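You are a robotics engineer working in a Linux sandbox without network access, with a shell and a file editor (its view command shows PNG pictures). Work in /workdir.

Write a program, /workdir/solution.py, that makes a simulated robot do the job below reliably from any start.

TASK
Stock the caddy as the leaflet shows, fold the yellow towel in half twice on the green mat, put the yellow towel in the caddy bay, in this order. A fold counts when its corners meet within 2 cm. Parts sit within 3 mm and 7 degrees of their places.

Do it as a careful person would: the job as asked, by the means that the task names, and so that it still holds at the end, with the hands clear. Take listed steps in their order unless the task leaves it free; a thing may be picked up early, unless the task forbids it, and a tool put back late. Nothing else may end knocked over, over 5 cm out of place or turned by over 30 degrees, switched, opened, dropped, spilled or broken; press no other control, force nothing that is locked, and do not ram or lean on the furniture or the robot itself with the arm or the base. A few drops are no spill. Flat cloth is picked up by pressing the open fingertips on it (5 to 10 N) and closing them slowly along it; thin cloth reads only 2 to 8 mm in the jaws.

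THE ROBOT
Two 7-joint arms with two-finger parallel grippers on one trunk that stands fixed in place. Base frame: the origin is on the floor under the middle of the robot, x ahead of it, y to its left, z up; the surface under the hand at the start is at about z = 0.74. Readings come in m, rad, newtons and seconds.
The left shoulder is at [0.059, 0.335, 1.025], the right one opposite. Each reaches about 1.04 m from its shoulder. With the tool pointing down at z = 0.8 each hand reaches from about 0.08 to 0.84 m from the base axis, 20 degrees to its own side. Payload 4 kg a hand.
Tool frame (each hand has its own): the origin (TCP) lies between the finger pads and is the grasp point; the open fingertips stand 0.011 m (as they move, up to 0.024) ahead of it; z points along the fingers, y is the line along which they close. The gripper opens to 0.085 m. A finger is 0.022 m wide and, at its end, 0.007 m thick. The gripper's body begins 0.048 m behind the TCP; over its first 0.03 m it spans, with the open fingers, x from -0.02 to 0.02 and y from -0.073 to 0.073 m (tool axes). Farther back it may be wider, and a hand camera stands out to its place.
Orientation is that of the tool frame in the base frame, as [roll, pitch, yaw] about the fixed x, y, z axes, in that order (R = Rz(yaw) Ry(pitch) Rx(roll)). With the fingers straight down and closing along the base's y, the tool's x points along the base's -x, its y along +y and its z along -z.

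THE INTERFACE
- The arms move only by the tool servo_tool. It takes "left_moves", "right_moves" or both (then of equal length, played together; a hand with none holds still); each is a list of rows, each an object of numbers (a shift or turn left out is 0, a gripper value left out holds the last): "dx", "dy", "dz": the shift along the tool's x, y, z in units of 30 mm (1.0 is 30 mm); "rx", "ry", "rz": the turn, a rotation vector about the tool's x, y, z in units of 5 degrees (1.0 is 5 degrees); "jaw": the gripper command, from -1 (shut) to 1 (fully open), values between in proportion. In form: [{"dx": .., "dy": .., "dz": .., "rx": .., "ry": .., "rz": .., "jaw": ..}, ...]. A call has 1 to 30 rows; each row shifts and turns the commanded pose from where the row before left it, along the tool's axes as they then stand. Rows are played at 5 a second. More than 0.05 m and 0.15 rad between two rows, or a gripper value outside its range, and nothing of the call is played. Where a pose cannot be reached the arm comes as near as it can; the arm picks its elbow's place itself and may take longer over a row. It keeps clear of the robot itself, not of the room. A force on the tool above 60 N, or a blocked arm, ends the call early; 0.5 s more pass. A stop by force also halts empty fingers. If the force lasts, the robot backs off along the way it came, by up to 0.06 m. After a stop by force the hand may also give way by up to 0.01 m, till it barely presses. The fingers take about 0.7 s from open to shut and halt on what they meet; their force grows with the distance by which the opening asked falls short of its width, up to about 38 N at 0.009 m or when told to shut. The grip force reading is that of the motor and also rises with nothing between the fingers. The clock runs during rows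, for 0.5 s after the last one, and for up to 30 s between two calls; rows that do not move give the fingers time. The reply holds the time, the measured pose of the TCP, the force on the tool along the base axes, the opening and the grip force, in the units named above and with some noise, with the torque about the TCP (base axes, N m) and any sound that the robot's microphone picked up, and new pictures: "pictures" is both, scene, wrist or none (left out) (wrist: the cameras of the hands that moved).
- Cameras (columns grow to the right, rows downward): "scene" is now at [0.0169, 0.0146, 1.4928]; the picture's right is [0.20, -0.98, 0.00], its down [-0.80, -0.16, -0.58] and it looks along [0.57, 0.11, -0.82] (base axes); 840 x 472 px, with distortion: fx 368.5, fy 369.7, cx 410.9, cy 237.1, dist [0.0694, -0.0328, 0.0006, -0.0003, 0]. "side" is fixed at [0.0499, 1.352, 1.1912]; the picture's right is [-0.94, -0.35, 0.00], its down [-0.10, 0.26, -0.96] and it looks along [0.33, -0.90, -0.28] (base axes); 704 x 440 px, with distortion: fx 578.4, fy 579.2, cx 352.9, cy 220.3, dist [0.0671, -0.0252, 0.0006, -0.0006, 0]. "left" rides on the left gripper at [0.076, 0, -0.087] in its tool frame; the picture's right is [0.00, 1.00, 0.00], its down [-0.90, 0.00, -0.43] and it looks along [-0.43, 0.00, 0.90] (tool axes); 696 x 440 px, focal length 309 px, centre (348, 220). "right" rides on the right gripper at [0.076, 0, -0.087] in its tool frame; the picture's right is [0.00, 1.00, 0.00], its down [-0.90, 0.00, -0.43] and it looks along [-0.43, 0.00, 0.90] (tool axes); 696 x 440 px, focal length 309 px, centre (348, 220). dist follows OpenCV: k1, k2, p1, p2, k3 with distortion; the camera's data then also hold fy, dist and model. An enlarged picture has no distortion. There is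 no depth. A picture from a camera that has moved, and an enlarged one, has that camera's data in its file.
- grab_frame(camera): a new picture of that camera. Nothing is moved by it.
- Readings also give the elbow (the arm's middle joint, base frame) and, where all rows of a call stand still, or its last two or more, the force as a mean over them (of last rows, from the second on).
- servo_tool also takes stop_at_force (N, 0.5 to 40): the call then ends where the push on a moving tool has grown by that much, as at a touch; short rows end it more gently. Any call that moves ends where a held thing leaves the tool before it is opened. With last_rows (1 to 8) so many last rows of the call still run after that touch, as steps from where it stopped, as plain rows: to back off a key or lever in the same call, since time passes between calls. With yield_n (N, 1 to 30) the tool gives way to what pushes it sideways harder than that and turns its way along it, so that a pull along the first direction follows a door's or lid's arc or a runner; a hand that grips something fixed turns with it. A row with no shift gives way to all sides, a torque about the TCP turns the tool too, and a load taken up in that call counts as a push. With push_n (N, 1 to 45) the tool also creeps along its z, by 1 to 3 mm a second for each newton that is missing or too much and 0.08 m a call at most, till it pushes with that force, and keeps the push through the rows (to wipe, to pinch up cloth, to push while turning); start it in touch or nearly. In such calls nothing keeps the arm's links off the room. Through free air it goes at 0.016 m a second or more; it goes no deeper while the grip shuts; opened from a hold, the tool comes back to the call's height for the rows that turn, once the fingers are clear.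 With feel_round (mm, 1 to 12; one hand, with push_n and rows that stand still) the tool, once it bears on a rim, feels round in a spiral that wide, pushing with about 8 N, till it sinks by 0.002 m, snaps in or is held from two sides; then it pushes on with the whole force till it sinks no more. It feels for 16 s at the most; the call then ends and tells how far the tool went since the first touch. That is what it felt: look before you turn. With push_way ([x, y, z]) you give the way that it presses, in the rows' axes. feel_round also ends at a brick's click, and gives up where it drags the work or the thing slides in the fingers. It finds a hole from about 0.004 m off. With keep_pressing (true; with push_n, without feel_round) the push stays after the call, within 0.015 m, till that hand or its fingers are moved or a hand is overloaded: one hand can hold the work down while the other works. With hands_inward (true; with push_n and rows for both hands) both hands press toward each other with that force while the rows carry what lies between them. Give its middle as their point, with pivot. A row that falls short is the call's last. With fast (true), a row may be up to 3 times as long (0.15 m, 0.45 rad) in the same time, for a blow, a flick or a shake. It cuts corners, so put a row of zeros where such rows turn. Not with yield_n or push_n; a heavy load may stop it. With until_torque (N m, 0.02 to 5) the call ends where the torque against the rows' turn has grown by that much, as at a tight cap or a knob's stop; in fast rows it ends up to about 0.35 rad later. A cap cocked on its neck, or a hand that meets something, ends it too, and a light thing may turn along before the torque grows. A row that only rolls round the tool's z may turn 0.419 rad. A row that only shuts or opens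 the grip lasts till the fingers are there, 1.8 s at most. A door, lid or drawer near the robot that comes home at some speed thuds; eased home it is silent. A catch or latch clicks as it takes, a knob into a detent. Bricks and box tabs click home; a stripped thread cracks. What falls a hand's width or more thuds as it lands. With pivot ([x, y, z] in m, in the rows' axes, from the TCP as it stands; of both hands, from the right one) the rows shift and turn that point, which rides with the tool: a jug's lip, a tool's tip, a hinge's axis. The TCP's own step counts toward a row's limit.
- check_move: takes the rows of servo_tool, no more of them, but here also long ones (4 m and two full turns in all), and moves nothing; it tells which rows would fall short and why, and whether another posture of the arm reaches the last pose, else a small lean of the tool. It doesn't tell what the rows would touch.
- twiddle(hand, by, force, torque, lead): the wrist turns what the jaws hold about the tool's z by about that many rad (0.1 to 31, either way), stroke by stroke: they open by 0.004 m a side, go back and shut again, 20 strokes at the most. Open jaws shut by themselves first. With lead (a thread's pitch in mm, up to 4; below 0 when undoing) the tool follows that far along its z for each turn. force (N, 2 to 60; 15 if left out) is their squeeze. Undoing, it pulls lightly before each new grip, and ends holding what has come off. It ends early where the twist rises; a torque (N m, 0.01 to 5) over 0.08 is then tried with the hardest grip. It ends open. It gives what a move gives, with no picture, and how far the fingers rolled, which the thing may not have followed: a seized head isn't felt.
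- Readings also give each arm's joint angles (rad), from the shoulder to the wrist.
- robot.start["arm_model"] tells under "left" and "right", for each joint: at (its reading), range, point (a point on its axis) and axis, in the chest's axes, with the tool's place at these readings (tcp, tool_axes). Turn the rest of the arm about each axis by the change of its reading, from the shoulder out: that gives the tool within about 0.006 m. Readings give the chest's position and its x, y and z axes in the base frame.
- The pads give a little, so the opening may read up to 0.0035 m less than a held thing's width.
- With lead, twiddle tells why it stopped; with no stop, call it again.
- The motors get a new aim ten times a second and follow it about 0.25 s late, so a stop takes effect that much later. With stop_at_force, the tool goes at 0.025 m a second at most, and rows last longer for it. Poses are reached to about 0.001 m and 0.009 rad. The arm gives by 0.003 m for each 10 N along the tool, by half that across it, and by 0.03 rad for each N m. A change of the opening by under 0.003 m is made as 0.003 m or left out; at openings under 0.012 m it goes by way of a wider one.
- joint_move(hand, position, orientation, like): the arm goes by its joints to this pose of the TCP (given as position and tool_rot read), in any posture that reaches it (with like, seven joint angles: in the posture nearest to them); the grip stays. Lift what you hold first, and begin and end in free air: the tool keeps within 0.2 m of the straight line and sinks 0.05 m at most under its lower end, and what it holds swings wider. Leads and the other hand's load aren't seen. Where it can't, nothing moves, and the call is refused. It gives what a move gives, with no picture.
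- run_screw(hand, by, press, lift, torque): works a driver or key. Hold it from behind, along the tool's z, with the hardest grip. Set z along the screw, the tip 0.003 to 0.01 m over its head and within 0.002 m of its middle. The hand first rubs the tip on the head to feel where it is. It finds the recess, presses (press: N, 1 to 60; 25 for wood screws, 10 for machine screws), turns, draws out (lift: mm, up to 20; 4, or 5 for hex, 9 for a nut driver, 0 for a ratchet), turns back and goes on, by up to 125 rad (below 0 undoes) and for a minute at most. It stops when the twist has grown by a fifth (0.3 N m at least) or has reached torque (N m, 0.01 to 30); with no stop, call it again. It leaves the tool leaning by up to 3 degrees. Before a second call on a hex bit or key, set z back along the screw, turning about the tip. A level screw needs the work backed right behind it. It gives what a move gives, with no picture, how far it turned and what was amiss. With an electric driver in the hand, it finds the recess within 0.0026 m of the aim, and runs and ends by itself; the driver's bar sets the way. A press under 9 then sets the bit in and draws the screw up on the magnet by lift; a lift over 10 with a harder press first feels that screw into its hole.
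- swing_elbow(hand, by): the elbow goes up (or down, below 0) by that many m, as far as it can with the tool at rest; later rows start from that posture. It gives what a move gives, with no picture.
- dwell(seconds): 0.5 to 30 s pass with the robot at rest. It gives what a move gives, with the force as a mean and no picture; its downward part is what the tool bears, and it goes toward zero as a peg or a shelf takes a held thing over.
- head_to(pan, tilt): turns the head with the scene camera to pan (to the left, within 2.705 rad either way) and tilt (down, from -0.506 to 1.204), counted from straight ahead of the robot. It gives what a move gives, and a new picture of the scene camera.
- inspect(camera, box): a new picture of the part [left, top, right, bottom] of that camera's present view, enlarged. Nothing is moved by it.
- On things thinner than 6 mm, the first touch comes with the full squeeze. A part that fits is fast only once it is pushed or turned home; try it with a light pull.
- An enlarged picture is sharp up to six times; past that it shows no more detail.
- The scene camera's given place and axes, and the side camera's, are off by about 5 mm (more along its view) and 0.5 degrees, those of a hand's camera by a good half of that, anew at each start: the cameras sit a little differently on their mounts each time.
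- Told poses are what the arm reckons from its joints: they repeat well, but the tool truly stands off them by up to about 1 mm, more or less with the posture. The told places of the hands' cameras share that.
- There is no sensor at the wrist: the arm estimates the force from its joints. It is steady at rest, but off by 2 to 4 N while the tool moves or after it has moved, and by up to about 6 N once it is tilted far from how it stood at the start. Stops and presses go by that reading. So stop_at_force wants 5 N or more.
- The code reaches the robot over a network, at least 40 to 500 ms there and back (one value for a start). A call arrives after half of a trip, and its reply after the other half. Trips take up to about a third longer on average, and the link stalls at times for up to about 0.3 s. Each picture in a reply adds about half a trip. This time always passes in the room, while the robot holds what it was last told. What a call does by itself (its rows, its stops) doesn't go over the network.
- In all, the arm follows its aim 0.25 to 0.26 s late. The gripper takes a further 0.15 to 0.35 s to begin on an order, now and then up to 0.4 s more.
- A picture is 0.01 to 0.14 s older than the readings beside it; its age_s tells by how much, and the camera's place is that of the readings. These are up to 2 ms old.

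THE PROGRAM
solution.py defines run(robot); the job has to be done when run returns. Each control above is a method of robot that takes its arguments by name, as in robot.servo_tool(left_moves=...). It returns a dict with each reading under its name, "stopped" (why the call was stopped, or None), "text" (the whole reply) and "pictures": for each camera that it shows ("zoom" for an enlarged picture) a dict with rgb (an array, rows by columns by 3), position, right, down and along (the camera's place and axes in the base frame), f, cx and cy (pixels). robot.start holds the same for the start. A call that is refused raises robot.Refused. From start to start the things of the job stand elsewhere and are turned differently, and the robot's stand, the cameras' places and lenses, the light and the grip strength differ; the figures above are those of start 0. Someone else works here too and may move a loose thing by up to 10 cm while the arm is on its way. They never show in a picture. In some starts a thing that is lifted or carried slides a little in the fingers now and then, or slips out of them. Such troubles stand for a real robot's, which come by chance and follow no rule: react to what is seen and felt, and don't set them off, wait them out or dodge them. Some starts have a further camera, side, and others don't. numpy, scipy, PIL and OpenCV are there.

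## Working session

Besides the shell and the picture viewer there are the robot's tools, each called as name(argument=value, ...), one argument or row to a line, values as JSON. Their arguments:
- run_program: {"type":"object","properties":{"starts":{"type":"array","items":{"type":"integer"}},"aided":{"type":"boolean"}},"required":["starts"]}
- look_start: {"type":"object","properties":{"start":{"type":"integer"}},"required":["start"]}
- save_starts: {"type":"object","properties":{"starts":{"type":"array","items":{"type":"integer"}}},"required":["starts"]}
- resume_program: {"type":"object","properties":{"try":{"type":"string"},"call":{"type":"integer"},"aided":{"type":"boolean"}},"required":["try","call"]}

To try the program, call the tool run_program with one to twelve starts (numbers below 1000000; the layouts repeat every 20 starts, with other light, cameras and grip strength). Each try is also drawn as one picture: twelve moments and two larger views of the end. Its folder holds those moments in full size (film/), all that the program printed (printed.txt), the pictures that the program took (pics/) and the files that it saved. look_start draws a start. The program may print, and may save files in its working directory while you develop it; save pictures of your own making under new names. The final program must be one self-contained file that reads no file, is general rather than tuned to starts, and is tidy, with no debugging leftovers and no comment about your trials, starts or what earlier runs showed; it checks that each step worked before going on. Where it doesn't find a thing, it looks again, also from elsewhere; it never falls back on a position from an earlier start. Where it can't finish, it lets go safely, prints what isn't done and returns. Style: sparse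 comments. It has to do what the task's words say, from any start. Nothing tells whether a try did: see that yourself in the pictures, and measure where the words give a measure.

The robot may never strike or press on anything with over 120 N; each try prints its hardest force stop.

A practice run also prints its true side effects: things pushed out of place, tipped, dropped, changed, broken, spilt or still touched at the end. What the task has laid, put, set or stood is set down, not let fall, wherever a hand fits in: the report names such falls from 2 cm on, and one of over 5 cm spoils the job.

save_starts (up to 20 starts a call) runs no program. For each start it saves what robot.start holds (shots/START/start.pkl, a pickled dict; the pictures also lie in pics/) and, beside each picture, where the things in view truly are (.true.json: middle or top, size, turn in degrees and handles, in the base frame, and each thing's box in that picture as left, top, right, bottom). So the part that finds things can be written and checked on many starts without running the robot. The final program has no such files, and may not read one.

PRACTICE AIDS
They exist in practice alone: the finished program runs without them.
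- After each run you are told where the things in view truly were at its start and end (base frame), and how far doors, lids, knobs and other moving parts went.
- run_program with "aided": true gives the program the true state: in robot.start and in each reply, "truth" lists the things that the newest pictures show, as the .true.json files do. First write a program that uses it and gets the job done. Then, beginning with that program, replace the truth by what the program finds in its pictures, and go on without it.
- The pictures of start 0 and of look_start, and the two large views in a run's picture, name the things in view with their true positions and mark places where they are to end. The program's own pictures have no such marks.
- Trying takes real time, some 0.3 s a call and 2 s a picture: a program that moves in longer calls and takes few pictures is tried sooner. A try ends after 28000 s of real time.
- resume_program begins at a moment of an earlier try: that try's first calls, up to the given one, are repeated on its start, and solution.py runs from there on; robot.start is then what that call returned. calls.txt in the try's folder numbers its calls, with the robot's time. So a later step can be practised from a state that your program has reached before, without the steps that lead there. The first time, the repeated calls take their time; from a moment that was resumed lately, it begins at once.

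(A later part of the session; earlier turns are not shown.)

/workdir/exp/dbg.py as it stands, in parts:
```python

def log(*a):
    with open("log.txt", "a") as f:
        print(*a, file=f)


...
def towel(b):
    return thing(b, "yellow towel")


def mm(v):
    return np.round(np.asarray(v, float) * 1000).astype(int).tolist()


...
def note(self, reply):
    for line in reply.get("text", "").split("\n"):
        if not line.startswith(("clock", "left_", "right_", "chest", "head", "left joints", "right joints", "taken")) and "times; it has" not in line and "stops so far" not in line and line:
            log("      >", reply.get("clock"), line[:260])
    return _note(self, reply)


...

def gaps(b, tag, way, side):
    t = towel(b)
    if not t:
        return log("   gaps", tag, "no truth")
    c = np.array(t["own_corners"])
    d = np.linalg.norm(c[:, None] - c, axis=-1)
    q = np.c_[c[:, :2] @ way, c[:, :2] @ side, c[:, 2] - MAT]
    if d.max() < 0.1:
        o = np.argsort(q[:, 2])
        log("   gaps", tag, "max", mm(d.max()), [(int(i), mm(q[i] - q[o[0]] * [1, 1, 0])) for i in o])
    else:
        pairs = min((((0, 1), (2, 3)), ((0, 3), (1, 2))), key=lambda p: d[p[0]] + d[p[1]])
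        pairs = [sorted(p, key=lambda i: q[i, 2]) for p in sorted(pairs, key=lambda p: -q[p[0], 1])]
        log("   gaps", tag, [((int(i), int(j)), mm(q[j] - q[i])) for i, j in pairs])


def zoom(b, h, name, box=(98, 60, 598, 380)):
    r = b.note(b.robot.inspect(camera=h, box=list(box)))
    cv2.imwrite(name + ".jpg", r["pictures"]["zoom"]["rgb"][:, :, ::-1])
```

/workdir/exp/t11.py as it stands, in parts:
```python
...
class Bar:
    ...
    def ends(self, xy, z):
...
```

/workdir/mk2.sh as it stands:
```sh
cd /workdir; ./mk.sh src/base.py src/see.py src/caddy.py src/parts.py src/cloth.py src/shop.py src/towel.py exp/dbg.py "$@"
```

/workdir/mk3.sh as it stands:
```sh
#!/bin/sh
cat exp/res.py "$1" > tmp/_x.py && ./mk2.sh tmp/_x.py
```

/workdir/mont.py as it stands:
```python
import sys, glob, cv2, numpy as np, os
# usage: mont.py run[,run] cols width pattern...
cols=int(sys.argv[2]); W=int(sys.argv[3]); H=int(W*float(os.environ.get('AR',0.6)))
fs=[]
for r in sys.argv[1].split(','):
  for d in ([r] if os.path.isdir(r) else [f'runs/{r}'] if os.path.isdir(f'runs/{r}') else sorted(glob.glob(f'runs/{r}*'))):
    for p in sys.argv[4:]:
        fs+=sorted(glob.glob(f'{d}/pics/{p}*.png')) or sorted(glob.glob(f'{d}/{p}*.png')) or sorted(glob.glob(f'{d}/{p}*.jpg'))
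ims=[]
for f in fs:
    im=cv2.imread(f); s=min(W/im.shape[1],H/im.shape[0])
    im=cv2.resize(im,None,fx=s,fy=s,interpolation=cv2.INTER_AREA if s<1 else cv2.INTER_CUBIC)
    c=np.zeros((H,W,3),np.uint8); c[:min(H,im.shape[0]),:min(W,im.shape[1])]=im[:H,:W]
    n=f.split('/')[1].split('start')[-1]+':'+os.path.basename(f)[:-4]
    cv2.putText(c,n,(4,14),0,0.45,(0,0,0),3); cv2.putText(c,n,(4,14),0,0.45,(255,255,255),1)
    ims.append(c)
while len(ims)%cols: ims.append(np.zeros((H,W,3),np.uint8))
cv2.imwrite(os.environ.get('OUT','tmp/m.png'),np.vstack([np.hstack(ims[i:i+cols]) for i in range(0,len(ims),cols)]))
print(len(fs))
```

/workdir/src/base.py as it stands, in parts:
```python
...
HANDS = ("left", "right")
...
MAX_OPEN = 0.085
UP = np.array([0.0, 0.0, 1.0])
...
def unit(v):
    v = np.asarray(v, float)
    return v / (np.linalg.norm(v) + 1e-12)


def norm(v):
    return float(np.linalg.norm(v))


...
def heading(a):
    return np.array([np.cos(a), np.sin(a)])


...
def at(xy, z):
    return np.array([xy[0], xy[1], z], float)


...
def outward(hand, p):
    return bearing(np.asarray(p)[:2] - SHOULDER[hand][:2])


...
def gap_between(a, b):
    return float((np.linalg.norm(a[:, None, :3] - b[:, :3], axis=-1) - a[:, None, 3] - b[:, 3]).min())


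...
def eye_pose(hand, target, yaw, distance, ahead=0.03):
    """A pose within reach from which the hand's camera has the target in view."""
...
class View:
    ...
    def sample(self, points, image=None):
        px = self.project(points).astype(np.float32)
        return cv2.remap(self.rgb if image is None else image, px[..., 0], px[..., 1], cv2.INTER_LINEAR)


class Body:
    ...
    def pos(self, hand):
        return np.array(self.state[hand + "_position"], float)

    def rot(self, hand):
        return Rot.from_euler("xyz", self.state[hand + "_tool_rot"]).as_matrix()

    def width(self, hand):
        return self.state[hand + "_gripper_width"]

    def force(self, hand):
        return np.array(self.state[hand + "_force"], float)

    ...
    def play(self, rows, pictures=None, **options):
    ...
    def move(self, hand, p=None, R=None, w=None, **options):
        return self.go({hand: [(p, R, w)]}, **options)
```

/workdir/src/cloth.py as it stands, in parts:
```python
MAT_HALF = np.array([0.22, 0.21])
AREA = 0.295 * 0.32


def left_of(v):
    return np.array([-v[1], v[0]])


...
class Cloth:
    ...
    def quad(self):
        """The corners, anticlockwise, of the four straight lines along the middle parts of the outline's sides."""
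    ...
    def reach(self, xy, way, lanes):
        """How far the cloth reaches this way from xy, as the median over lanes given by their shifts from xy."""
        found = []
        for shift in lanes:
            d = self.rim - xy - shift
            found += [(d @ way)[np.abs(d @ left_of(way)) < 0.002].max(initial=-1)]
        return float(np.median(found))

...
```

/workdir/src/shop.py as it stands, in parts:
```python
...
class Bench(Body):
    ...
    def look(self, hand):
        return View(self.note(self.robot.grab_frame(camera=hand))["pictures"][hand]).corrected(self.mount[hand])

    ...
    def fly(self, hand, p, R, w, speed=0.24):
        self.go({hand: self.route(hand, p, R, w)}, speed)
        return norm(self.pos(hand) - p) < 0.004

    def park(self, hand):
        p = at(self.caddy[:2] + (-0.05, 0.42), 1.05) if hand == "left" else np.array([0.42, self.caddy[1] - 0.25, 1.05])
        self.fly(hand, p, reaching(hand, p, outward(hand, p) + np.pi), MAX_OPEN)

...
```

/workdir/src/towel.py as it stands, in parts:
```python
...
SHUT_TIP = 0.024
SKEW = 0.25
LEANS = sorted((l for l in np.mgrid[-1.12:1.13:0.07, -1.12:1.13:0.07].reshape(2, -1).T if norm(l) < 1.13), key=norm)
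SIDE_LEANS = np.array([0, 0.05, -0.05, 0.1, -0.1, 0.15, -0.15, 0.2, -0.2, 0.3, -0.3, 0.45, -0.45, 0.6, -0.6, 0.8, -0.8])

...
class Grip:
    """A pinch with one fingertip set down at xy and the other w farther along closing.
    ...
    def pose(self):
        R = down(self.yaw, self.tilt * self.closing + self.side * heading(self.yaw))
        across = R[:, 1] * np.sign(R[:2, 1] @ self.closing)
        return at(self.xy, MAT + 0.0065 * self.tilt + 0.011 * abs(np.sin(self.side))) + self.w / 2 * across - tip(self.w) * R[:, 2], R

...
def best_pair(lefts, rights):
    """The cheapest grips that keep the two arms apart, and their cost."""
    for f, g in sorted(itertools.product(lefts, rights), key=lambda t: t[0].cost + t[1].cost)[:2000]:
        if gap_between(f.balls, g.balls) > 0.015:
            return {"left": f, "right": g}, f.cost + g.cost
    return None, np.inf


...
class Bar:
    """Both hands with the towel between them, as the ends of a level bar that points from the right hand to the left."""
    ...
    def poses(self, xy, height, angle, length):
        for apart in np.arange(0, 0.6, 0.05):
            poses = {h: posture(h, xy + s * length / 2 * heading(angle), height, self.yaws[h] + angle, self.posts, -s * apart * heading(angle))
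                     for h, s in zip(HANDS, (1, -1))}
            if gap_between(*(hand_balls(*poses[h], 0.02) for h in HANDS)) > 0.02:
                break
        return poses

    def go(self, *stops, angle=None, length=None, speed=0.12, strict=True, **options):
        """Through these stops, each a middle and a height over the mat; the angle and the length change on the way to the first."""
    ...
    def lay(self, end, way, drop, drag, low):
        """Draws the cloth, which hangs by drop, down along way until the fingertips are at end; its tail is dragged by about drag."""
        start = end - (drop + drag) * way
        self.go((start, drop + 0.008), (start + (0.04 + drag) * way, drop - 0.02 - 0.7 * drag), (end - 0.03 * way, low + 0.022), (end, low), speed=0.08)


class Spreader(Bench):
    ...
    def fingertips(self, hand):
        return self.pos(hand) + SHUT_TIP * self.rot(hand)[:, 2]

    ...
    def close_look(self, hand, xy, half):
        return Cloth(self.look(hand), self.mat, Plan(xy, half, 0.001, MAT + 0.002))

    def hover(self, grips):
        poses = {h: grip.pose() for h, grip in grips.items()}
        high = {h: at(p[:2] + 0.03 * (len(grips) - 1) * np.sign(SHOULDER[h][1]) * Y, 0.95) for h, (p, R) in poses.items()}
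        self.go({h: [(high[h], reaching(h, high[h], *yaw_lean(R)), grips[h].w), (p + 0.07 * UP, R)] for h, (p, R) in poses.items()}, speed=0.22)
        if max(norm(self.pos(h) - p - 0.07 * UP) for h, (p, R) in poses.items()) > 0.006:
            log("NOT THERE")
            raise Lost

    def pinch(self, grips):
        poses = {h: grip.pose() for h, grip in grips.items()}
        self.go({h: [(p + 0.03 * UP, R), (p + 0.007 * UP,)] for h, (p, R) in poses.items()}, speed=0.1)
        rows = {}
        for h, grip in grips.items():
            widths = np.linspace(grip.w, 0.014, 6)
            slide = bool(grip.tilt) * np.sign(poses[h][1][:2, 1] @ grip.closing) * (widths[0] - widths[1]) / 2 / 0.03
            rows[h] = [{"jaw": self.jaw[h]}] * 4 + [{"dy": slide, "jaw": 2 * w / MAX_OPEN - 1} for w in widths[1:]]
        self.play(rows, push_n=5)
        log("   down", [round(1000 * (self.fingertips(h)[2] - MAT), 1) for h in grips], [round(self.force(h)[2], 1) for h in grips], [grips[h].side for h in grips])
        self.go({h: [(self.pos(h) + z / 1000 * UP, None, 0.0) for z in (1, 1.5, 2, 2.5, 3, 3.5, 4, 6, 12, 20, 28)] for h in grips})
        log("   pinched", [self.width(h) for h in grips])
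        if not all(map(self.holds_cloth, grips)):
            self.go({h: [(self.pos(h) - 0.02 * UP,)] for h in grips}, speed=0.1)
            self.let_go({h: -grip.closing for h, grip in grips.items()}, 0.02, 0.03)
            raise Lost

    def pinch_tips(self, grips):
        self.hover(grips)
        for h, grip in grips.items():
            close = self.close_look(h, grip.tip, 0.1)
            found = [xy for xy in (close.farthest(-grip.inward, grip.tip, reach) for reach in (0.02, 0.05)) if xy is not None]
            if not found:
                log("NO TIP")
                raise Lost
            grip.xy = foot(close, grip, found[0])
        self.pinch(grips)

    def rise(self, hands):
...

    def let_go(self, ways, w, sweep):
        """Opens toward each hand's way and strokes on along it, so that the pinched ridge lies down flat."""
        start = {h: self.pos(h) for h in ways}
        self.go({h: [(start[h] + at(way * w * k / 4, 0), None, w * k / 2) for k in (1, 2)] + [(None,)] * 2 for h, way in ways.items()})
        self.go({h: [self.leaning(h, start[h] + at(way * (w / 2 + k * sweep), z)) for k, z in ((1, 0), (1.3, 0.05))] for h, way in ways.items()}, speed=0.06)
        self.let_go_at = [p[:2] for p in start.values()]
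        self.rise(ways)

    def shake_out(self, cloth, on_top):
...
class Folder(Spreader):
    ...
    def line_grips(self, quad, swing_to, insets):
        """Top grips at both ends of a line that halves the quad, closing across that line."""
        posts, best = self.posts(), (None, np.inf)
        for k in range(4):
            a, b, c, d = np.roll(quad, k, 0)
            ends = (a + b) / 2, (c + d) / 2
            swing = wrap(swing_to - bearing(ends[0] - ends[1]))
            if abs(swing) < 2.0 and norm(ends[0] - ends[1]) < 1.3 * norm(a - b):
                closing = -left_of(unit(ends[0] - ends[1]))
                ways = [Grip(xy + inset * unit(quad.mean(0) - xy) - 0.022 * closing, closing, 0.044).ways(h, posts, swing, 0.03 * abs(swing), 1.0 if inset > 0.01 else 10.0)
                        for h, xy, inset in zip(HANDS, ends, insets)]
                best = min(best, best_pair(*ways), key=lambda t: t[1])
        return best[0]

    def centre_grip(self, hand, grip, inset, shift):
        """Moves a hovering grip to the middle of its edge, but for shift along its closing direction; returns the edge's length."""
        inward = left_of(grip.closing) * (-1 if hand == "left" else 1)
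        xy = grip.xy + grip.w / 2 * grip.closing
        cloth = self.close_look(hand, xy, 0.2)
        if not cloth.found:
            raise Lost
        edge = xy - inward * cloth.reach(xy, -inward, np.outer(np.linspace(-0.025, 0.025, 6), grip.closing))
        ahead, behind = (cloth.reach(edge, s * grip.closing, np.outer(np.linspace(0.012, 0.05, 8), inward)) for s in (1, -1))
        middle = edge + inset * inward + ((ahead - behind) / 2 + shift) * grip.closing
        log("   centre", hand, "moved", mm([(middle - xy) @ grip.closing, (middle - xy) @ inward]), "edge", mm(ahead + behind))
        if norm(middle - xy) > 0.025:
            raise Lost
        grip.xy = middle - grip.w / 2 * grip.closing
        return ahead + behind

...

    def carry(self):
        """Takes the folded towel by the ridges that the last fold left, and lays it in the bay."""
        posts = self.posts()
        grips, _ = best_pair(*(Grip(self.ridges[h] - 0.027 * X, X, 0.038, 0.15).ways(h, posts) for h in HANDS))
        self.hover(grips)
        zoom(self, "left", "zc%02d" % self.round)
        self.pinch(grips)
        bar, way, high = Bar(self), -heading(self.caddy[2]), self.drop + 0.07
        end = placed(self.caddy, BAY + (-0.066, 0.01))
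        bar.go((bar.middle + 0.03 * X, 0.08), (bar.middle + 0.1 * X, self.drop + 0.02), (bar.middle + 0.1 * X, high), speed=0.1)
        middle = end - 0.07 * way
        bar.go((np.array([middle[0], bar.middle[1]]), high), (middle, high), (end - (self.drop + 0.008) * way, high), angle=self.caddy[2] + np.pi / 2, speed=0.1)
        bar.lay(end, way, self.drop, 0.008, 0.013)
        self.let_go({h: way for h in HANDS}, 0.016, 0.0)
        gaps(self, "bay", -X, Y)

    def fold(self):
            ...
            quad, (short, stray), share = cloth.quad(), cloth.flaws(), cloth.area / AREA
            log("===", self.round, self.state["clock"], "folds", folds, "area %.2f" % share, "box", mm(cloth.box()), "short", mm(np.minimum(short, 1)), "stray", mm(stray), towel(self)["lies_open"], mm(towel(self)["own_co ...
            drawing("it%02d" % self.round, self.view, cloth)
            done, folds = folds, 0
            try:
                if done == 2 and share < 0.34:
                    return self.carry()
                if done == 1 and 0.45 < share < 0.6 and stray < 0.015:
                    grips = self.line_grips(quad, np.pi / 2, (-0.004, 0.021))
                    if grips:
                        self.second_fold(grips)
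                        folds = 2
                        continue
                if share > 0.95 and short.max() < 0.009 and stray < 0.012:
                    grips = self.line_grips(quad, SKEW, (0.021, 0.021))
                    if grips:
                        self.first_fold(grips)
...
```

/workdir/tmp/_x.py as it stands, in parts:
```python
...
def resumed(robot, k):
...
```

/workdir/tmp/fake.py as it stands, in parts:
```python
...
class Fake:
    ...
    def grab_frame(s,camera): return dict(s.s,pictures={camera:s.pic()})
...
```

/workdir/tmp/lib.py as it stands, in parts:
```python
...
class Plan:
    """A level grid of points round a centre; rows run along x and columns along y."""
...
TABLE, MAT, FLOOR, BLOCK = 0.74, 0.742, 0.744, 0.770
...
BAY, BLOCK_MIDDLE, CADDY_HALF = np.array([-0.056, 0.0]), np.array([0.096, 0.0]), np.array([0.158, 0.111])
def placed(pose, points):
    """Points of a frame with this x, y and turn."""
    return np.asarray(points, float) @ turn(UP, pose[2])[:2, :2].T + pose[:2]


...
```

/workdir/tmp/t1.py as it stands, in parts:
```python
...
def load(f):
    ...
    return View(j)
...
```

View /workdir/tmp/m.png

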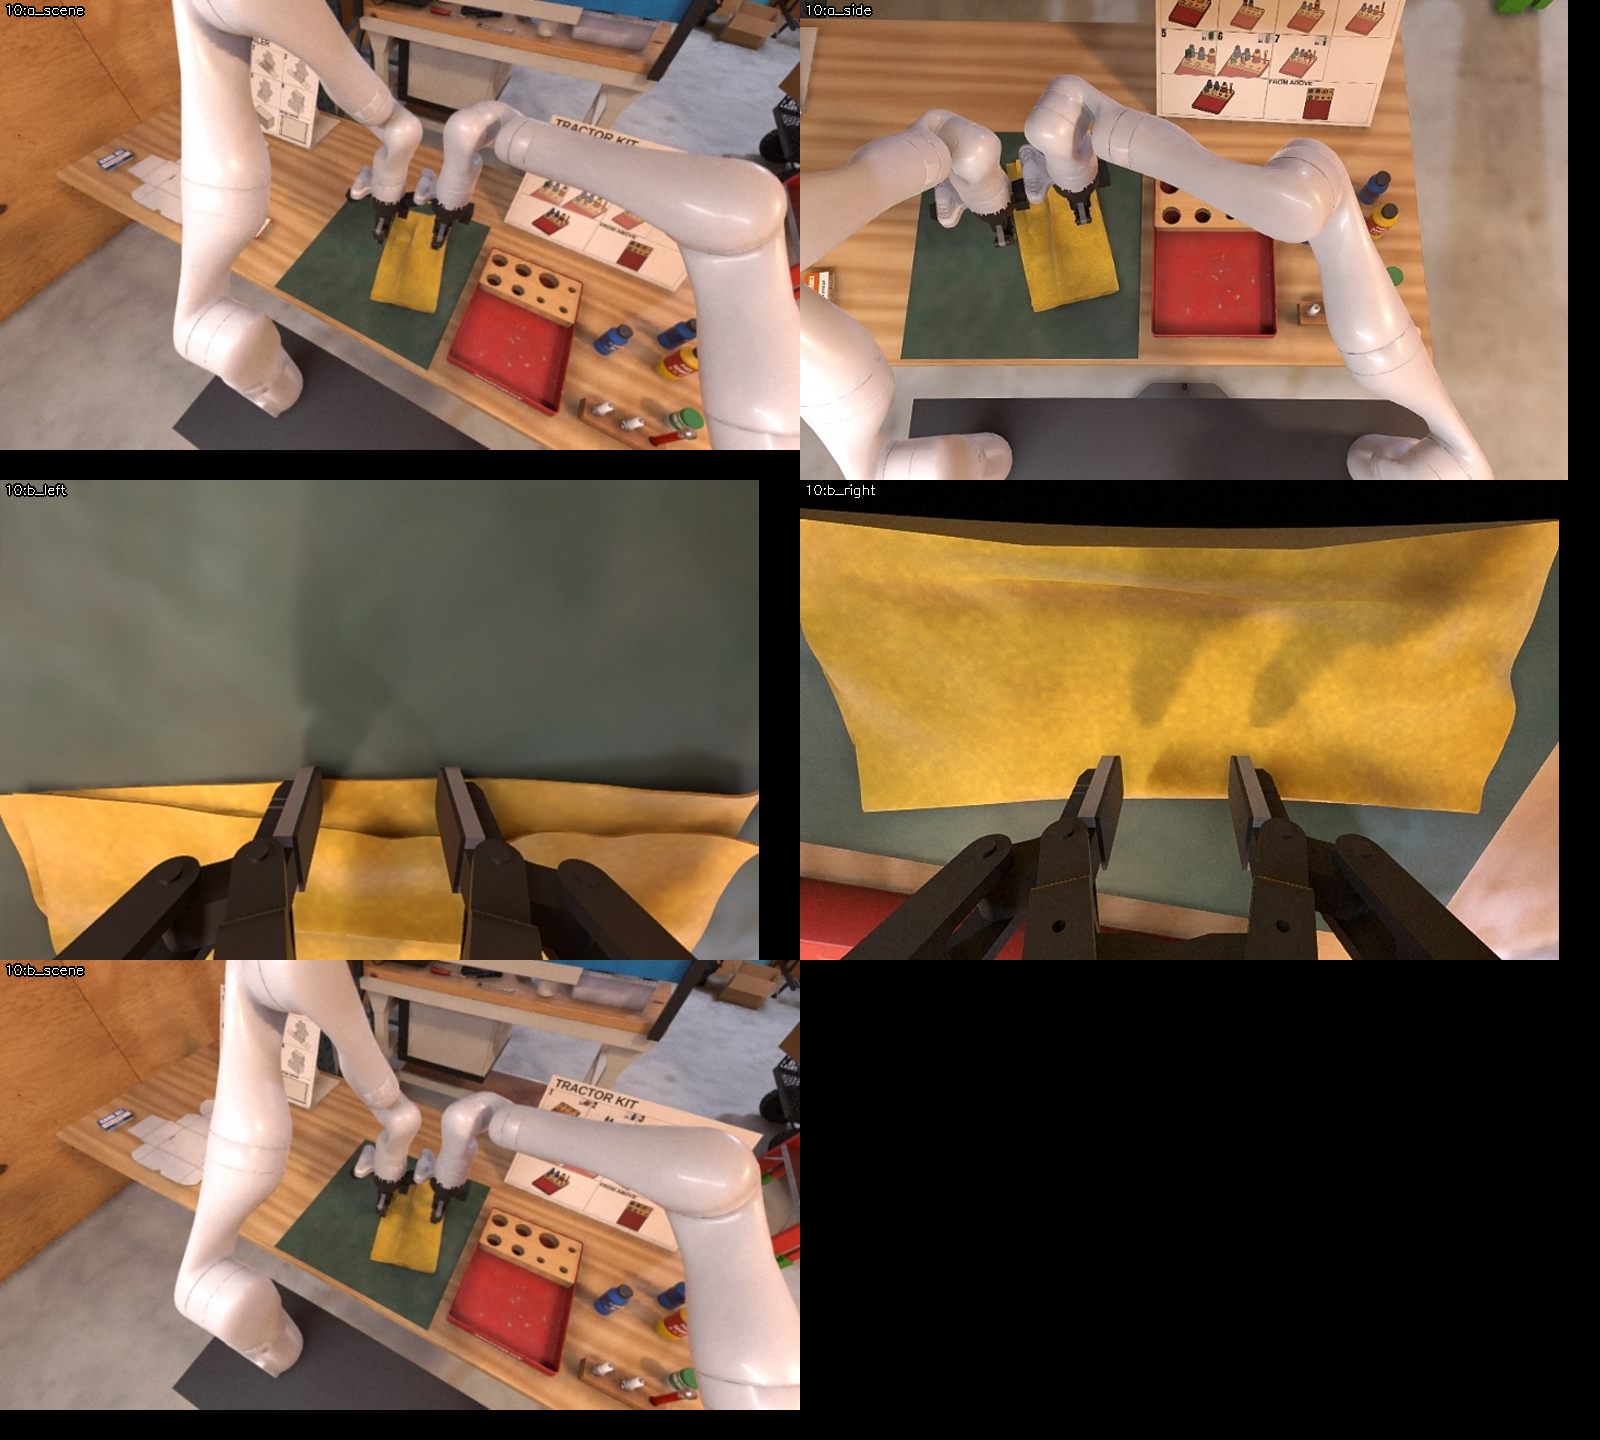

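```bash
cd /workdir && grep -n " 3[67][0-9]\.[0-9] s" runs/030_start10/calls.txt; python3 - <<'EOF'
import json,glob
f=sorted(glob.glob('shots/*/pics/*scene*.true.json'))[:3]
for x in f:
    d=json.load(open(x))
    for t in (d if isinstance(d,list) else d.get('things',d)):
        if 'towel' in str(t.get('name','')): print(x,t)
EOF
grep -h "area 0.9[7-9]\|area 1.0" runs/02[1-9]*/log.txt runs/030*/log.txt | cut -c1-200 | head -30
```

```text
179:179 360.3 s servo_tool
180:180 362.2 s servo_tool
181:181 364.7 s servo_tool
182:182 366.3 s servo_tool
183:183 370.0 s servo_tool
184:184 370.1 s grab_frame
185:185 374.4 s servo_tool
186:186 374.4 s grab_frame
187:187 374.5 s grab_frame
188:188 376.9 s servo_tool
shots/0/pics/000_scene.true.json {'name': 'yellow towel', 'centre': [0.635, 0.331, 0.764], 'corners': [[0.602, 0.24, 0.759], [0.67, 0.251, 0.765], [0.716, 0.407, 0.769], [0.606, 0.43, 0.758]], 'top_z': 0.795, 'own_corners': [[0.618, 0.339, 0.743], [0.616, 0.234, 0.75], [0.602, 0.24, 0.759], [0.692, 0.39, 0.743]], 'lies_open': 0.24, 'box': [302, 167, 378, 216]}
shots/1/pics/000_scene.true.json {'name': 'yellow towel', 'centre': [0.638, 0.208, 0.764], 'corners': [[0.568, 0.138, 0.773], [0.625, 0.109, 0.752], [0.73, 0.253, 0.746], [0.633, 0.306, 0.762]], 'top_z': 0.795, 'own_corners': [[0.62, 0.221, 0.743], [0.601, 0.114, 0.764], [0.568, 0.138, 0.773], [0.711, 0.263, 0.743]], 'lies_open': 0.24, 'box': [280, 221, 350, 264]}
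shots/10/pics/000_scene.true.json {'name': 'yellow towel', 'centre': [0.5, 0.298, 0.766], 'corners': [[0.493, 0.402, 0.752], [0.452, 0.229, 0.75], [0.52, 0.207, 0.779], [0.536, 0.407, 0.747]], 'top_z': 0.804, 'own_corners': [[0.487, 0.302, 0.743], [0.51, 0.2, 0.781], [0.452, 0.229, 0.75], [0.556, 0.335, 0.743]], 'lies_open': 0.2, 'box': [262, 178, 343, 230]}
=== 7 231.0 folds 0 area 1.00 box [299, 328] 0.96 [[329, 163, 743], [361, 455, 750], [661, 437, 746], [653, 148, 743]]
=== 8 250.8 folds 0 area 0.98 box [301, 320] 0.93 [[336, 166, 743], [365, 454, 754], [662, 436, 746], [653, 148, 743]]
=== 9 261.1 folds 0 area 0.98 box [300, 320] 0.93 [[336, 166, 743], [365, 454, 754], [662, 436, 746], [653, 148, 743]]
=== 10 271.7 folds 0 area 0.98 box [301, 320] 0.93 [[336, 166, 743], [365, 454, 754], [662, 436, 746], [653, 148, 743]]
=== 3 132.3 folds 0 area 1.02 box [300, 328] 0.97 [[386, 75, 751], [377, 359, 743], [697, 376, 746], [698, 95, 755]]
=== 7 280.4 folds 0 area 1.03 box [300, 330] 0.97 [[665, 93, 743], [662, 374, 760], [357, 386, 743], [355, 93, 743]]
=== 7 219.9 folds 0 area 1.00 box [295, 333] 0.94 [[725, 152, 757], [477, 132, 743], [434, 437, 743], [720, 446, 746]]
=== 8 240.1 folds 0 area 1.00 box [301, 333] 0.95 [[722, 164, 762], [480, 135, 746], [403, 438, 743], [696, 454, 743]]
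=== 9 264.0 folds 0 area 1.01 box [296, 333] 0.95 [[728, 158, 757], [480, 135, 745], [406, 438, 743], [686, 462, 743]]
=== 4 156.2 folds 0 area 1.02 box [297, 327] 0.97 [[363, -26, 743], [347, 252, 743], [670, 278, 748], [666, 1, 757]]
=== 10 379.5 folds 0 area 1.05 box [300, 333] 1.0 [[671, 294, 743], [380, 300, 743], [369, -25, 749], [666, -28, 743]]
=== 9 298.5 folds 0 area 0.97 box [299, 331] 0.9 [[686, 202, 744], [401, 246, 743], [462, 560, 741], [687, 464, 743]]
=== 3 136.3 folds 0 area 1.03 box [301, 330] 0.96 [[727, 447, 756], [446, 448, 758], [438, 130, 743], [729, 132, 751]]
=== 7 273.0 folds 0 area 1.02 box [305, 326] 0.96 [[429, 463, 743], [720, 455, 749], [714, 144, 747], [431, 153, 762]]
=== 8 295.4 folds 0 area 1.02 box [304, 327] 0.96 [[429, 463, 743], [716, 453, 753], [711, 151, 743], [431, 153, 762]]
=== 9 333.2 folds 0 area 1.05 box [300, 334] 0.98 [[720, 449, 759], [444, 463, 743], [423, 141, 743], [717, 127, 744]]
=== 0 231.9 folds 0 area 0.99 box [299, 328] short [5, 6, 7, 2] stray 8 0.96 [[329, 163, 743], [361, 455, 750], [661, 437, 746], [653, 148, 743]]
=== 4 370.0 folds 0 area 0.99 box [300, 325] short [6, 8, 5, 0] stray 7 0.96 [[324, 134, 743], [346, 427, 747], [666, 403, 747], [641, 133, 747]]
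```

```bash
cd /workdir && python3 - <<'EOF'
import re
s=open('src/towel.py').read()

s=s.replace('''        if gap_between(f.balls, g.balls) > 0.015:
            return {"left": f, "right": g}, f.cost + g.cost''','''        if gap_between(f.balls, g.balls) > 0.025:
            return {"left": f, "right": g}, f.cost + g.cost''')

a=s.index('    def centre_grip(')
b=s.index('    def carry(self)')
s=s[:a]+'''    def centre_grip(self, hand, grip, inset, length=0.0):
        """Moves a hovering grip to the middle of its edge; what the edge lacks of length is rucked up at its far end."""
        inward = left_of(grip.closing) * (-1 if hand == "left" else 1)
        xy = grip.xy + grip.w / 2 * grip.closing
        cloth = self.close_look(hand, xy, 0.2)
        if not cloth.found:
            raise Lost
        edge = xy - inward * cloth.reach(xy, -inward, np.outer(np.linspace(-0.025, 0.025, 6), grip.closing))
        ahead, behind = (cloth.reach(edge, s * grip.closing, np.outer(np.linspace(0.012, 0.05, 8), inward)) for s in (1, -1))
        middle = edge + inset * inward + (ahead - behind + max(length - ahead - behind, 0) * grip.closing[0]) / 2 * grip.closing
        log("   centre", hand, "moved", mm([(middle - xy) @ grip.closing, (middle - xy) @ inward]), "edge", mm(ahead + behind))
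        if norm(middle - xy) > 0.025:
            raise Lost
        grip.xy = middle - grip.w / 2 * grip.closing

    def drag(self, shifts):
        """Sets the hovering fingertips down on the top layer and draws it along."""
        rows = {}
        for h, shift in shifts.items():
            still = {"jaw": self.jaw[h]}
            rows[h] = [still] * 4 + [dict(still, **dict(zip(("dx", "dy", "dz"), self.rot(h).T @ at(shift, 0) / 4 / 0.03)))] * 4
        self.play(rows, push_n=4)
        log("   dragged", [(round(1000 * (self.fingertips(h)[2] - MAT), 1), round(self.force(h)[2], 1)) for h in shifts])
        self.go({h: [(self.pos(h) + 0.03 * UP,)] for h in shifts}, speed=0.1)

    def first_fold(self, grips):
        self.hover(grips)
        length = max(SIDES, key=lambda side: abs(side - norm(grips["left"].xy - grips["right"].xy) - 0.042))
        for h in HANDS:
            self.centre_grip(h, grips[h], 0.021, length)
        aims(self, grips)
        self.pinch(grips)
        bar, way, drop = Bar(self), -left_of(heading(SKEW)), length / 2 - 0.017
        end = np.array([np.clip(0.56, self.mat[0] - 0.02, self.mat[0] + 0.04), self.mat[1] - 0.12])
        bar.go((bar.middle, drop + 0.03), speed=0.1)
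        bar.go((end - (drop + 0.04) * way, drop + 0.03), angle=SKEW, speed=0.1)
        hanging(self)
        bar.lay(end, way, drop, 0.04, 0.008)
        spots = {h: (self.pos(h) - at(0.025 * way, 0), self.rot(h)) for h in HANDS}
        self.let_go({h: way for h in HANDS}, 0.016, 0.025, False)
        gaps(self, "fold1", way, heading(SKEW), True)
        self.go({h: [(p + 0.04 * UP, R), (p,)] for h, (p, R) in spots.items()}, speed=0.1)
        self.drag({h: ROLL * way for h in HANDS})
        self.rise(HANDS)
        gaps(self, "rolled", way, heading(SKEW), True)

    def second_fold(self, grips):
        self.hover(grips)
        self.centre_grip("left", grips["left"], -0.004)
        zoom(self, "left", "zb%02d" % self.round)
        self.centre_grip("right", grips["right"], 0.021)
        aims(self, grips)
        self.pinch(grips)
        bar, self.drop = Bar(self), 0.135
        end = np.array([max(self.mat[0] - 0.16, 0.4), self.mat[1] - 0.09])
        bar.go((bar.middle, self.drop + 0.03), speed=0.1)
        bar.go((end + (self.drop + 0.04) * X, self.drop + 0.03), angle=np.pi / 2, speed=0.1)
        hanging(self)
        bar.lay(end, -X, self.drop, 0.04, 0.011)
        self.ridges = {h: self.fingertips(h)[:2] for h in HANDS}
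        self.let_go({h: -X for h in HANDS}, 0.02, 0.0)
        gaps(self, "fold2", -X, Y, True)

'''+s[b:]

s=s.replace('''    def let_go(self, ways, w, sweep):''','''    def let_go(self, ways, w, sweep, rise=True):''')
s=s.replace('''        self.let_go_at = [p[:2] for p in start.values()]
        self.rise(ways)''','''        self.let_go_at = [p[:2] for p in start.values()]
        if rise:
            self.rise(ways)''')
s=s.replace('SKEW = 0.25\n','SKEW = 0.25\nROLL = 0.016\n')
s=s.replace('''        self.go({h: [(p + 0.03 * UP, R), (p + 0.007 * UP,)] for h, (p, R) in poses.items()}, speed=0.1)
        rows = {}''','''        if self.go({h: [(p + 0.03 * UP, R), (p + 0.007 * UP,)] for h, (p, R) in poses.items()}, speed=0.1)["stopped"]:
            raise Lost
        rows = {}''')
s=s.replace('''            if abs(swing) < 2.0 and norm(ends[0] - ends[1]) < 1.3 * norm(a - b):
                closing = -left_of(unit(ends[0] - ends[1]))
                ways = [Grip(xy + inset * unit(quad.mean(0) - xy) - 0.022 * closing, closing, 0.044).ways(h, posts, swing, 0.03 * abs(swing), 1.0 if inset > 0.01 else 10.0)''','''            if abs(swing) < 2.0 and norm(ends[0] - ends[1]) < 1.3 * norm(a - b):
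                closing = -left_of(unit(ends[0] - ends[1]))
                ways = [Grip(xy + inset * unit(quad.mean(0) - xy) - 0.022 * closing, closing, 0.044).ways(h, posts, swing, -0.5 * closing[0], 1.0 if inset > 0.01 else 10.0)''')
open('src/towel.py','w').write(s)

s=open('src/cloth.py').read()
s=s.replace("AREA = 0.295 * 0.32\n","SIDES = (0.298, 0.326)\nAREA = 0.295 * 0.32\n")
open('src/cloth.py','w').write(s)

s=open('exp/dbg.py').read()
s=s.replace('''def gaps(b, tag, way, side):
    t = towel(b)''','''def hanging(b):
    b.note(b.robot.grab_frame(camera="scene"))
    t = towel(b)
    if t:
        log("   hanging", mm(np.array(t["own_corners"]) - [0, 0, MAT]))


def aims(b, grips):
    t = towel(b)
    if t:
        c = np.array(t["own_corners"])[:, :2]
        log("   aims", {h: [(mm((p - g.xy - g.w / 2 * g.closing) @ g.closing), mm((p - g.xy) @ left_of(g.closing))) for p in c] for h, g in grips.items()}, [(round(g.yaw, 2), g.side) for g in grips.values()])


def gaps(b, tag, way, side, fresh=False):
    if fresh:
        b.note(b.robot.grab_frame(camera="scene"))
    t = towel(b)''')
s=s.replace('''def log(*a):
    with open("log.txt", "a") as f:
        print(*a, file=f)''','''def log(*a):
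    import re
    with open("log.txt", "a") as f:
        print(re.sub(r"np.float64\\(([^)]*)\\)", r"\\1", " ".join(map(str, a))).split("; the commanded")[0], file=f)''')
open('exp/dbg.py','w').write(s)
EOF
cat > exp/v2.py <<'EOF'


def run(robot):
    global ROUNDS
    ROUNDS = 3
    b = resumed(robot, 10)
    try:
        b.fold()
    except Unfinished as e:
        log(e)
    bay = at(placed(b.caddy, BAY), FLOOR)
    b.park("right")
    b.fly("left", *eye_pose("left", bay, outward("left", bay) + np.pi, 0.2, 0.0), MAX_OPEN)
    cv2.imwrite("it99.jpg", b.look("left").sample(Plan(bay, 0.19, 0.001, 0.75).points)[::-1, ::-1, ::-1])
    gaps(b, "end", X, Y)
EOF
./mk3.sh exp/v2.py
```

```text
(no output)
```

resume_program(
  try="030_start10",
  call=184,
  aided=true,
)

```text
start 10: the program ran to its end; ended at 486 s after 53 calls; force stops 1, the hardest at 60 N; side effects: none; picture: runs/032_start10/film.png
truly, at the start (base frame, m): mix oil bottle middle [0.46, -0.238, 0.789], turned -170.0 degrees; mix oil bottle middle [0.539, -0.357, 0.789], turned 48.0 degrees; fuel stabilizer bottle middle [0.474, -0.36, 0.796], turned -10.0 degrees; grease jar middle [0.371, -0.373, 0.769], turned 135.0 degrees; plug socket middle [0.271, -0.398, 0.771], turned -79.0 degrees; long spark plug middle [0.31, -0.232, 0.787], turned 0.0 degrees; long spark plug middle [0.31, -0.28, 0.787], turned 0.0 degrees; tire gauge middle [0.31, -0.328, 0.808], turned 0.0 degrees; yellow towel middle [0.5, 0.298, 0.766], its own corners [[0.487, 0.302, 0.743], [0.51, 0.2, 0.781], [0.452, 0.229, 0.75], [0.556, 0.335, 0.743]], 20% lying open; green mat top [0.45, 0.285, 0.742], turned -90.0 degrees; caddy bay top [0.369, -0.06, 0.744], turned -90.0 degrees; tractor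 caddy middle [0.425, -0.06, 0.757], turned -90.0 degrees; leaflet middle [0.789, -0.165, 0.873], turned -93.0 degrees
truly, at the end (base frame, m): mix oil bottle middle [0.46, -0.238, 0.789], turned -170.0 degrees; mix oil bottle middle [0.539, -0.357, 0.789], turned 48.0 degrees; fuel stabilizer bottle middle [0.474, -0.36, 0.796], turned -10.0 degrees; grease jar middle [0.371, -0.373, 0.769], turned 135.0 degrees; plug socket middle [0.271, -0.398, 0.771], turned -79.0 degrees; long spark plug middle [0.31, -0.232, 0.787], turned 0.0 degrees; long spark plug middle [0.31, -0.28, 0.787], turned 0.0 degrees; tire gauge middle [0.31, -0.328, 0.808], turned 0.0 degrees; yellow towel middle [0.356, -0.057, 0.75], its own corners [[0.408, 0.02, 0.745], [0.428, 0.014, 0.751], [0.418, 0.032, 0.754], [0.418, 0.028, 0.747]], 25% lying open; green mat top [0.45, 0.285, 0.742], turned -90.0 degrees; caddy bay top [0.369, -0.06, 0.744], turned -90.0 degrees; tractor caddy middle [0.425, -0.06, 0.757], turned -90.0 degrees; leaflet middle [0.789, -0.165, 0.873], turned -93.0 degrees
```

```bash
cd /workdir && cat runs/032_start10/log.txt | cut -c1-260; AR=0.8 python3 mont.py 032_start10 3 520 'it' 'z'
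```

```text
=== 0 370.9 folds 0 area 0.99 box [300, 325] short [6, 7, 5, 1] stray 7 0.96 [[324, 134, 743], [346, 427, 747], [666, 403, 747], [641, 133, 747]]
   centre left moved [5, -1] edge 318
   centre right moved [9, -1] edge 312
   aims {'left': [(-159, -280), (-161, 14), (160, 17), (157, -254)], 'right': [(-162, -25), (-165, 269), (156, 272), (154, 1)]} [(-1.65, 0.0), (-1.65, 0.0)]
   down [2.5, 1.7] [5.6, 4.7] [0.0, 0.0]
   pinched [0.0023, 0.0029]
   hanging [[300, 325, 27], [586, 392, 28], [593, 378, 27], [307, 316, 26]]
   gaps fold1 [((2, 1), [0, -3, 7]), ((3, 0), [-1, -2, 1])]
   dragged [(3.7, 2.6), (2.9, 3.3)]
   gaps rolled [((2, 1), [14, -2, 3]), ((3, 0), [13, -2, 1])]
=== 1 409.1 folds 1 area 0.54 box [173, 306] short [6, 8, 1, 1] stray 6 0.51 [[316, 264, 744], [604, 332, 751], [603, 346, 748], [315, 277, 743]]
   centre left moved [1, 1] edge 302
   centre right moved [0, 3] edge 300
   aims {'left': [(-150, -18), (146, -27), (148, -13), (-148, -5)], 'right': [(-149, 128), (146, 119), (149, 133), (-147, 141)]} [(-1.31, 0.0), (1.83, 0.05)]
   down [2.2, 2.5] [3.8, 5.7] [0.0, 0.05]
   pinched [0.002, 0.002]
   hanging [[555, 260, 35], [588, 253, 35], [578, 271, 33], [567, 273, 32]]
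   gaps fold2 max 25 [(0, [0, 0, 1]), (3, [-3, 8, 2]), (1, [-11, -10, 9]), (2, [-4, 14, 9])]
=== 2 447.0 folds 2 area 0.28 box [157, 171] short [7, 7, 2, 7] stray 5 0.25 [[523, 260, 743], [534, 250, 751], [527, 274, 751], [526, 268, 744]]
   down [2.5, 5.9] [2.2, 1.9] [0.0, -0.15]
   pinched [0.0023, 0.002]
   gaps bay max 22 [(0, [0, 0, 3]), (3, [-10, 8, 5]), (1, [-20, -6, 9]), (2, [-10, 12, 12])]
   gaps end max 22 [(0, [0, 0, 3]), (3, [10, 8, 5]), (1, [20, -6, 9]), (2, [10, 12, 12])]
6
```

View /workdir/tmp/m.png

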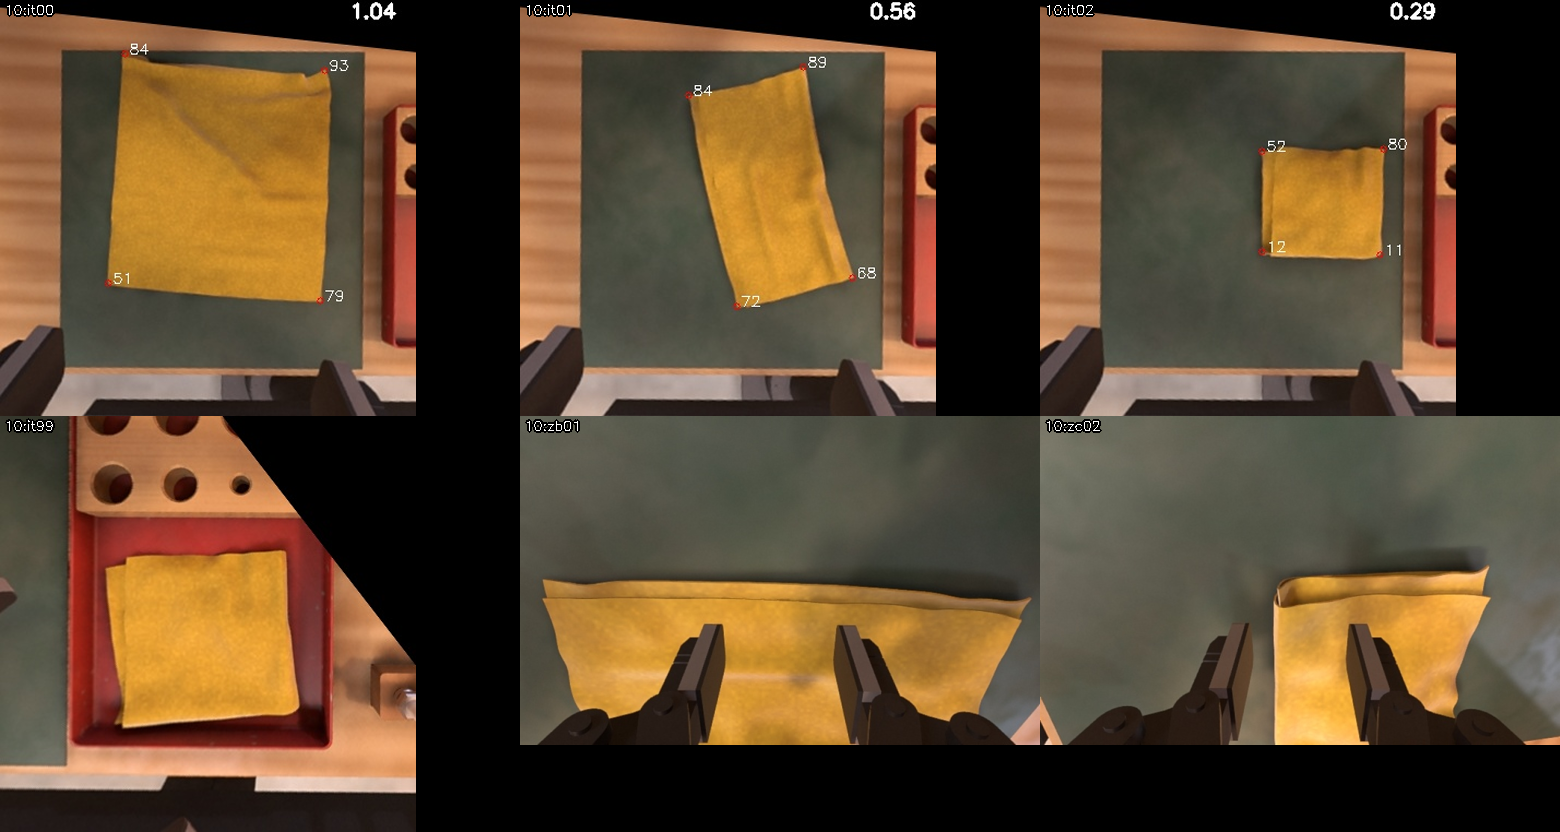

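```bash
cd /workdir && cat runs/032_start10/log.txt | cut -c1-200 | tail -5; grep -n "stop" runs/032_start10/printed.txt | head; sed -n '184,240p' runs/032_start10/calls.txt | tr '\n' ';' | cut -c1-1800
```

```text
=== 2 447.0 folds 2 area 0.28 box [157, 171] short [7, 7, 2, 7] stray 5 0.25 [[523, 260, 743], [534, 250, 751], [527, 274, 751], [526, 268, 744]]
   down [2.5, 5.9] [2.2, 1.9] [0.0, -0.15]
   pinched [0.0023, 0.002]
   gaps bay max 22 [(0, [0, 0, 3]), (3, [-10, 8, 5]), (1, [-20, -6, 9]), (2, [-10, 12, 12])]
   gaps end max 22 [(0, [0, 0, 3]), (3, [10, 8, 5]), (1, [20, -6, 9]), (2, [10, 12, 12])]
184 370.1 s grab_frame;185 370.9 s servo_tool;186 370.9 s grab_frame;187 375.2 s servo_tool;188 375.4 s grab_frame;189 375.5 s grab_frame;190 377.9 s servo_tool;191 381.6 s servo_tool;192 384.5 s servo_tool;193 386.8 s servo_tool;194 390.4 s servo_tool;195 390.4 s grab_frame;196 395.0 s servo_tool;197 396.4 s servo_tool;198 398.7 s servo_tool;199 398.7 s grab_frame;200 401.3 s servo_tool;201 403.4 s servo_tool;202 404.4 s servo_tool;203 406.1 s servo_tool;204 406.3 s grab_frame;205 409.1 s servo_tool;206 409.2 s grab_frame;207 414.6 s servo_tool;208 414.7 s grab_frame;209 414.8 s inspect;210 414.9 s grab_frame;211 416.5 s servo_tool;212 425.1 s servo_tool;213 428.6 s servo_tool;214 430.7 s servo_tool;215 433.6 s servo_tool;216 433.7 s grab_frame;217 437.9 s servo_tool;218 439.2 s servo_tool;219 441.1 s servo_tool;220 442.7 s servo_tool;221 442.7 s grab_frame;222 447.0 s servo_tool;223 447.1 s grab_frame;224 451.9 s servo_tool;225 451.9 s inspect;226 453.5 s servo_tool;227 455.9 s servo_tool;228 459.4 s servo_tool;229 462.7 s servo_tool;230 468.7 s servo_tool;231 472.8 s servo_tool;232 474.2 s servo_tool;233 475.9 s servo_tool;234 477.6 s servo_tool;235 481.0 s servo_tool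;236 485.7 s servo_tool;237 485.8 s grab_frame;
```

```bash
cd /workdir && python3 - <<'EOF'
s=open('src/towel.py').read()
a=s.index('    def pinch(self, grips):')
b=s.index('    def pinch_tips(')
s=s[:a]+'''    def gather(self, grips):
        """Presses the fingertips on the cloth and draws it up into a ridge between them."""
        poses = {h: grip.pose() for h, grip in grips.items()}
        if self.go({h: [(p + 0.03 * UP, R), (p + 0.007 * UP,)] for h, (p, R) in poses.items()}, speed=0.1)["stopped"]:
            raise Lost
        rows = {}
        for h, grip in grips.items():
            widths = np.linspace(grip.w, 0.014, 6)
            slide = bool(grip.tilt) * np.sign(poses[h][1][:2, 1] @ grip.closing) * (widths[0] - widths[1]) / 2 / 0.03
            rows[h] = [{"jaw": self.jaw[h]}] * 4 + [{"dy": slide, "jaw": 2 * w / MAX_OPEN - 1} for w in widths[1:]]
        self.play(rows, push_n=5)
        log("   down", [round(1000 * (self.fingertips(h)[2] - MAT), 1) for h in grips], [round(self.force(h)[2], 1) for h in grips], [grips[h].side for h in grips])

    def nip(self, grips):
        self.go({h: [(self.pos(h) + z / 1000 * UP, None, 0.0) for z in (1, 1.5, 2, 2.5, 3, 3.5, 4, 6, 12, 20, 28)] for h in grips})
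        log("   pinched", [self.width(h) for h in grips])
        if not all(map(self.holds_cloth, grips)):
            self.go({h: [(self.pos(h) - 0.02 * UP,)] for h in grips}, speed=0.1)
            self.let_go({h: -grip.closing for h, grip in grips.items()}, 0.02, 0.03)
            raise Lost

    def pinch(self, grips):
        self.gather(grips)
        self.nip(grips)

'''+s[b:]
s=s.replace('''        self.centre_grip("left", grips["left"], -0.004)
        zoom(self, "left", "zb%02d" % self.round)
        self.centre_grip("right", grips["right"], 0.021)
        aims(self, grips)
        self.pinch(grips)
''','''        self.centre_grip("left", grips["left"], -0.005)
        zoom(self, "left", "zb%02d" % self.round)
        self.centre_grip("right", grips["right"], 0.011)
        aims(self, grips)
        self.gather(grips)
        p, inward = self.pos("left"), at(-0.025 * left_of(grips["left"].closing), 0)
        self.go({"left": [(p + 0.005 * UP,), (p + 0.03 * UP, None, 0.034), (p + inward + 0.03 * UP,)]}, speed=0.08)
        zoom(self, "left", "zg%02d" % self.round)
        self.move("left", p + inward + 0.004 * UP, speed=0.06)
        self.nip(grips)
''')
s=s.replace("ROLL = 0.016","ROLL = 0.011").replace("(-0.004, 0.021))","(0.02, 0.011))").replace("1.0 if inset > 0.01 else 10.0)","10.0 if h == \"left\" and inset < 0.0205 else 1.0)")
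s=s.replace("        if norm(middle - xy) > 0.025:\n            raise Lost\n        grip.xy = middle","        if abs((middle - xy) @ grip.closing) > 0.025 or norm(middle - xy) > 0.045:\n            raise Lost\n        grip.xy = middle")
open('src/towel.py','w').write(s)
EOF
./mk3.sh exp/v2.py
```

```text
(no output)
```

resume_program(
  try="030_start10",
  call=184,
  aided=true,
)

```text
start 10: the program ran to its end; ended at 481 s after 56 calls; force stops 0; side effects: none; picture: runs/033_start10/film.png
truly, at the start (base frame, m): mix oil bottle middle [0.46, -0.238, 0.789], turned -170.0 degrees; mix oil bottle middle [0.539, -0.357, 0.789], turned 48.0 degrees; fuel stabilizer bottle middle [0.474, -0.36, 0.796], turned -10.0 degrees; grease jar middle [0.371, -0.373, 0.769], turned 135.0 degrees; plug socket middle [0.271, -0.398, 0.771], turned -79.0 degrees; long spark plug middle [0.31, -0.232, 0.787], turned 0.0 degrees; long spark plug middle [0.31, -0.28, 0.787], turned 0.0 degrees; tire gauge middle [0.31, -0.328, 0.808], turned 0.0 degrees; yellow towel middle [0.5, 0.298, 0.766], its own corners [[0.487, 0.302, 0.743], [0.51, 0.2, 0.781], [0.452, 0.229, 0.75], [0.556, 0.335, 0.743]], 20% lying open; green mat top [0.45, 0.285, 0.742], turned -90.0 degrees; caddy bay top [0.369, -0.06, 0.744], turned -90.0 degrees; tractor caddy middle [0.425, -0.06, 0.757], turned -90.0 degrees; leaflet middle [0.789, -0.165, 0.873], turned -93.0 degrees
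truly, at the end (base frame, m): mix oil bottle middle [0.46, -0.238, 0.789], turned -170.0 degrees; mix oil bottle middle [0.539, -0.357, 0.789], turned 48.0 degrees; fuel stabilizer bottle middle [0.474, -0.36, 0.796], turned -10.0 degrees; grease jar middle [0.371, -0.373, 0.769], turned 135.0 degrees; plug socket middle [0.271, -0.398, 0.771], turned -79.0 degrees; long spark plug middle [0.31, -0.232, 0.787], turned 0.0 degrees; long spark plug middle [0.31, -0.28, 0.787], turned 0.0 degrees; tire gauge middle [0.31, -0.328, 0.808], turned 0.0 degrees; yellow towel middle [0.355, -0.052, 0.748], its own corners [[0.418, 0.029, 0.745], [0.428, 0.012, 0.756], [0.43, 0.018, 0.748], [0.428, 0.029, 0.747]], 26% lying open; green mat top [0.45, 0.285, 0.742], turned -90.0 degrees; caddy bay top [0.369, -0.06, 0.744], turned -90.0 degrees; tractor caddy middle [0.425, -0.06, 0.757], turned -90.0 degrees; leaflet middle [0.789, -0.165, 0.873], turned -93.0 degrees
```

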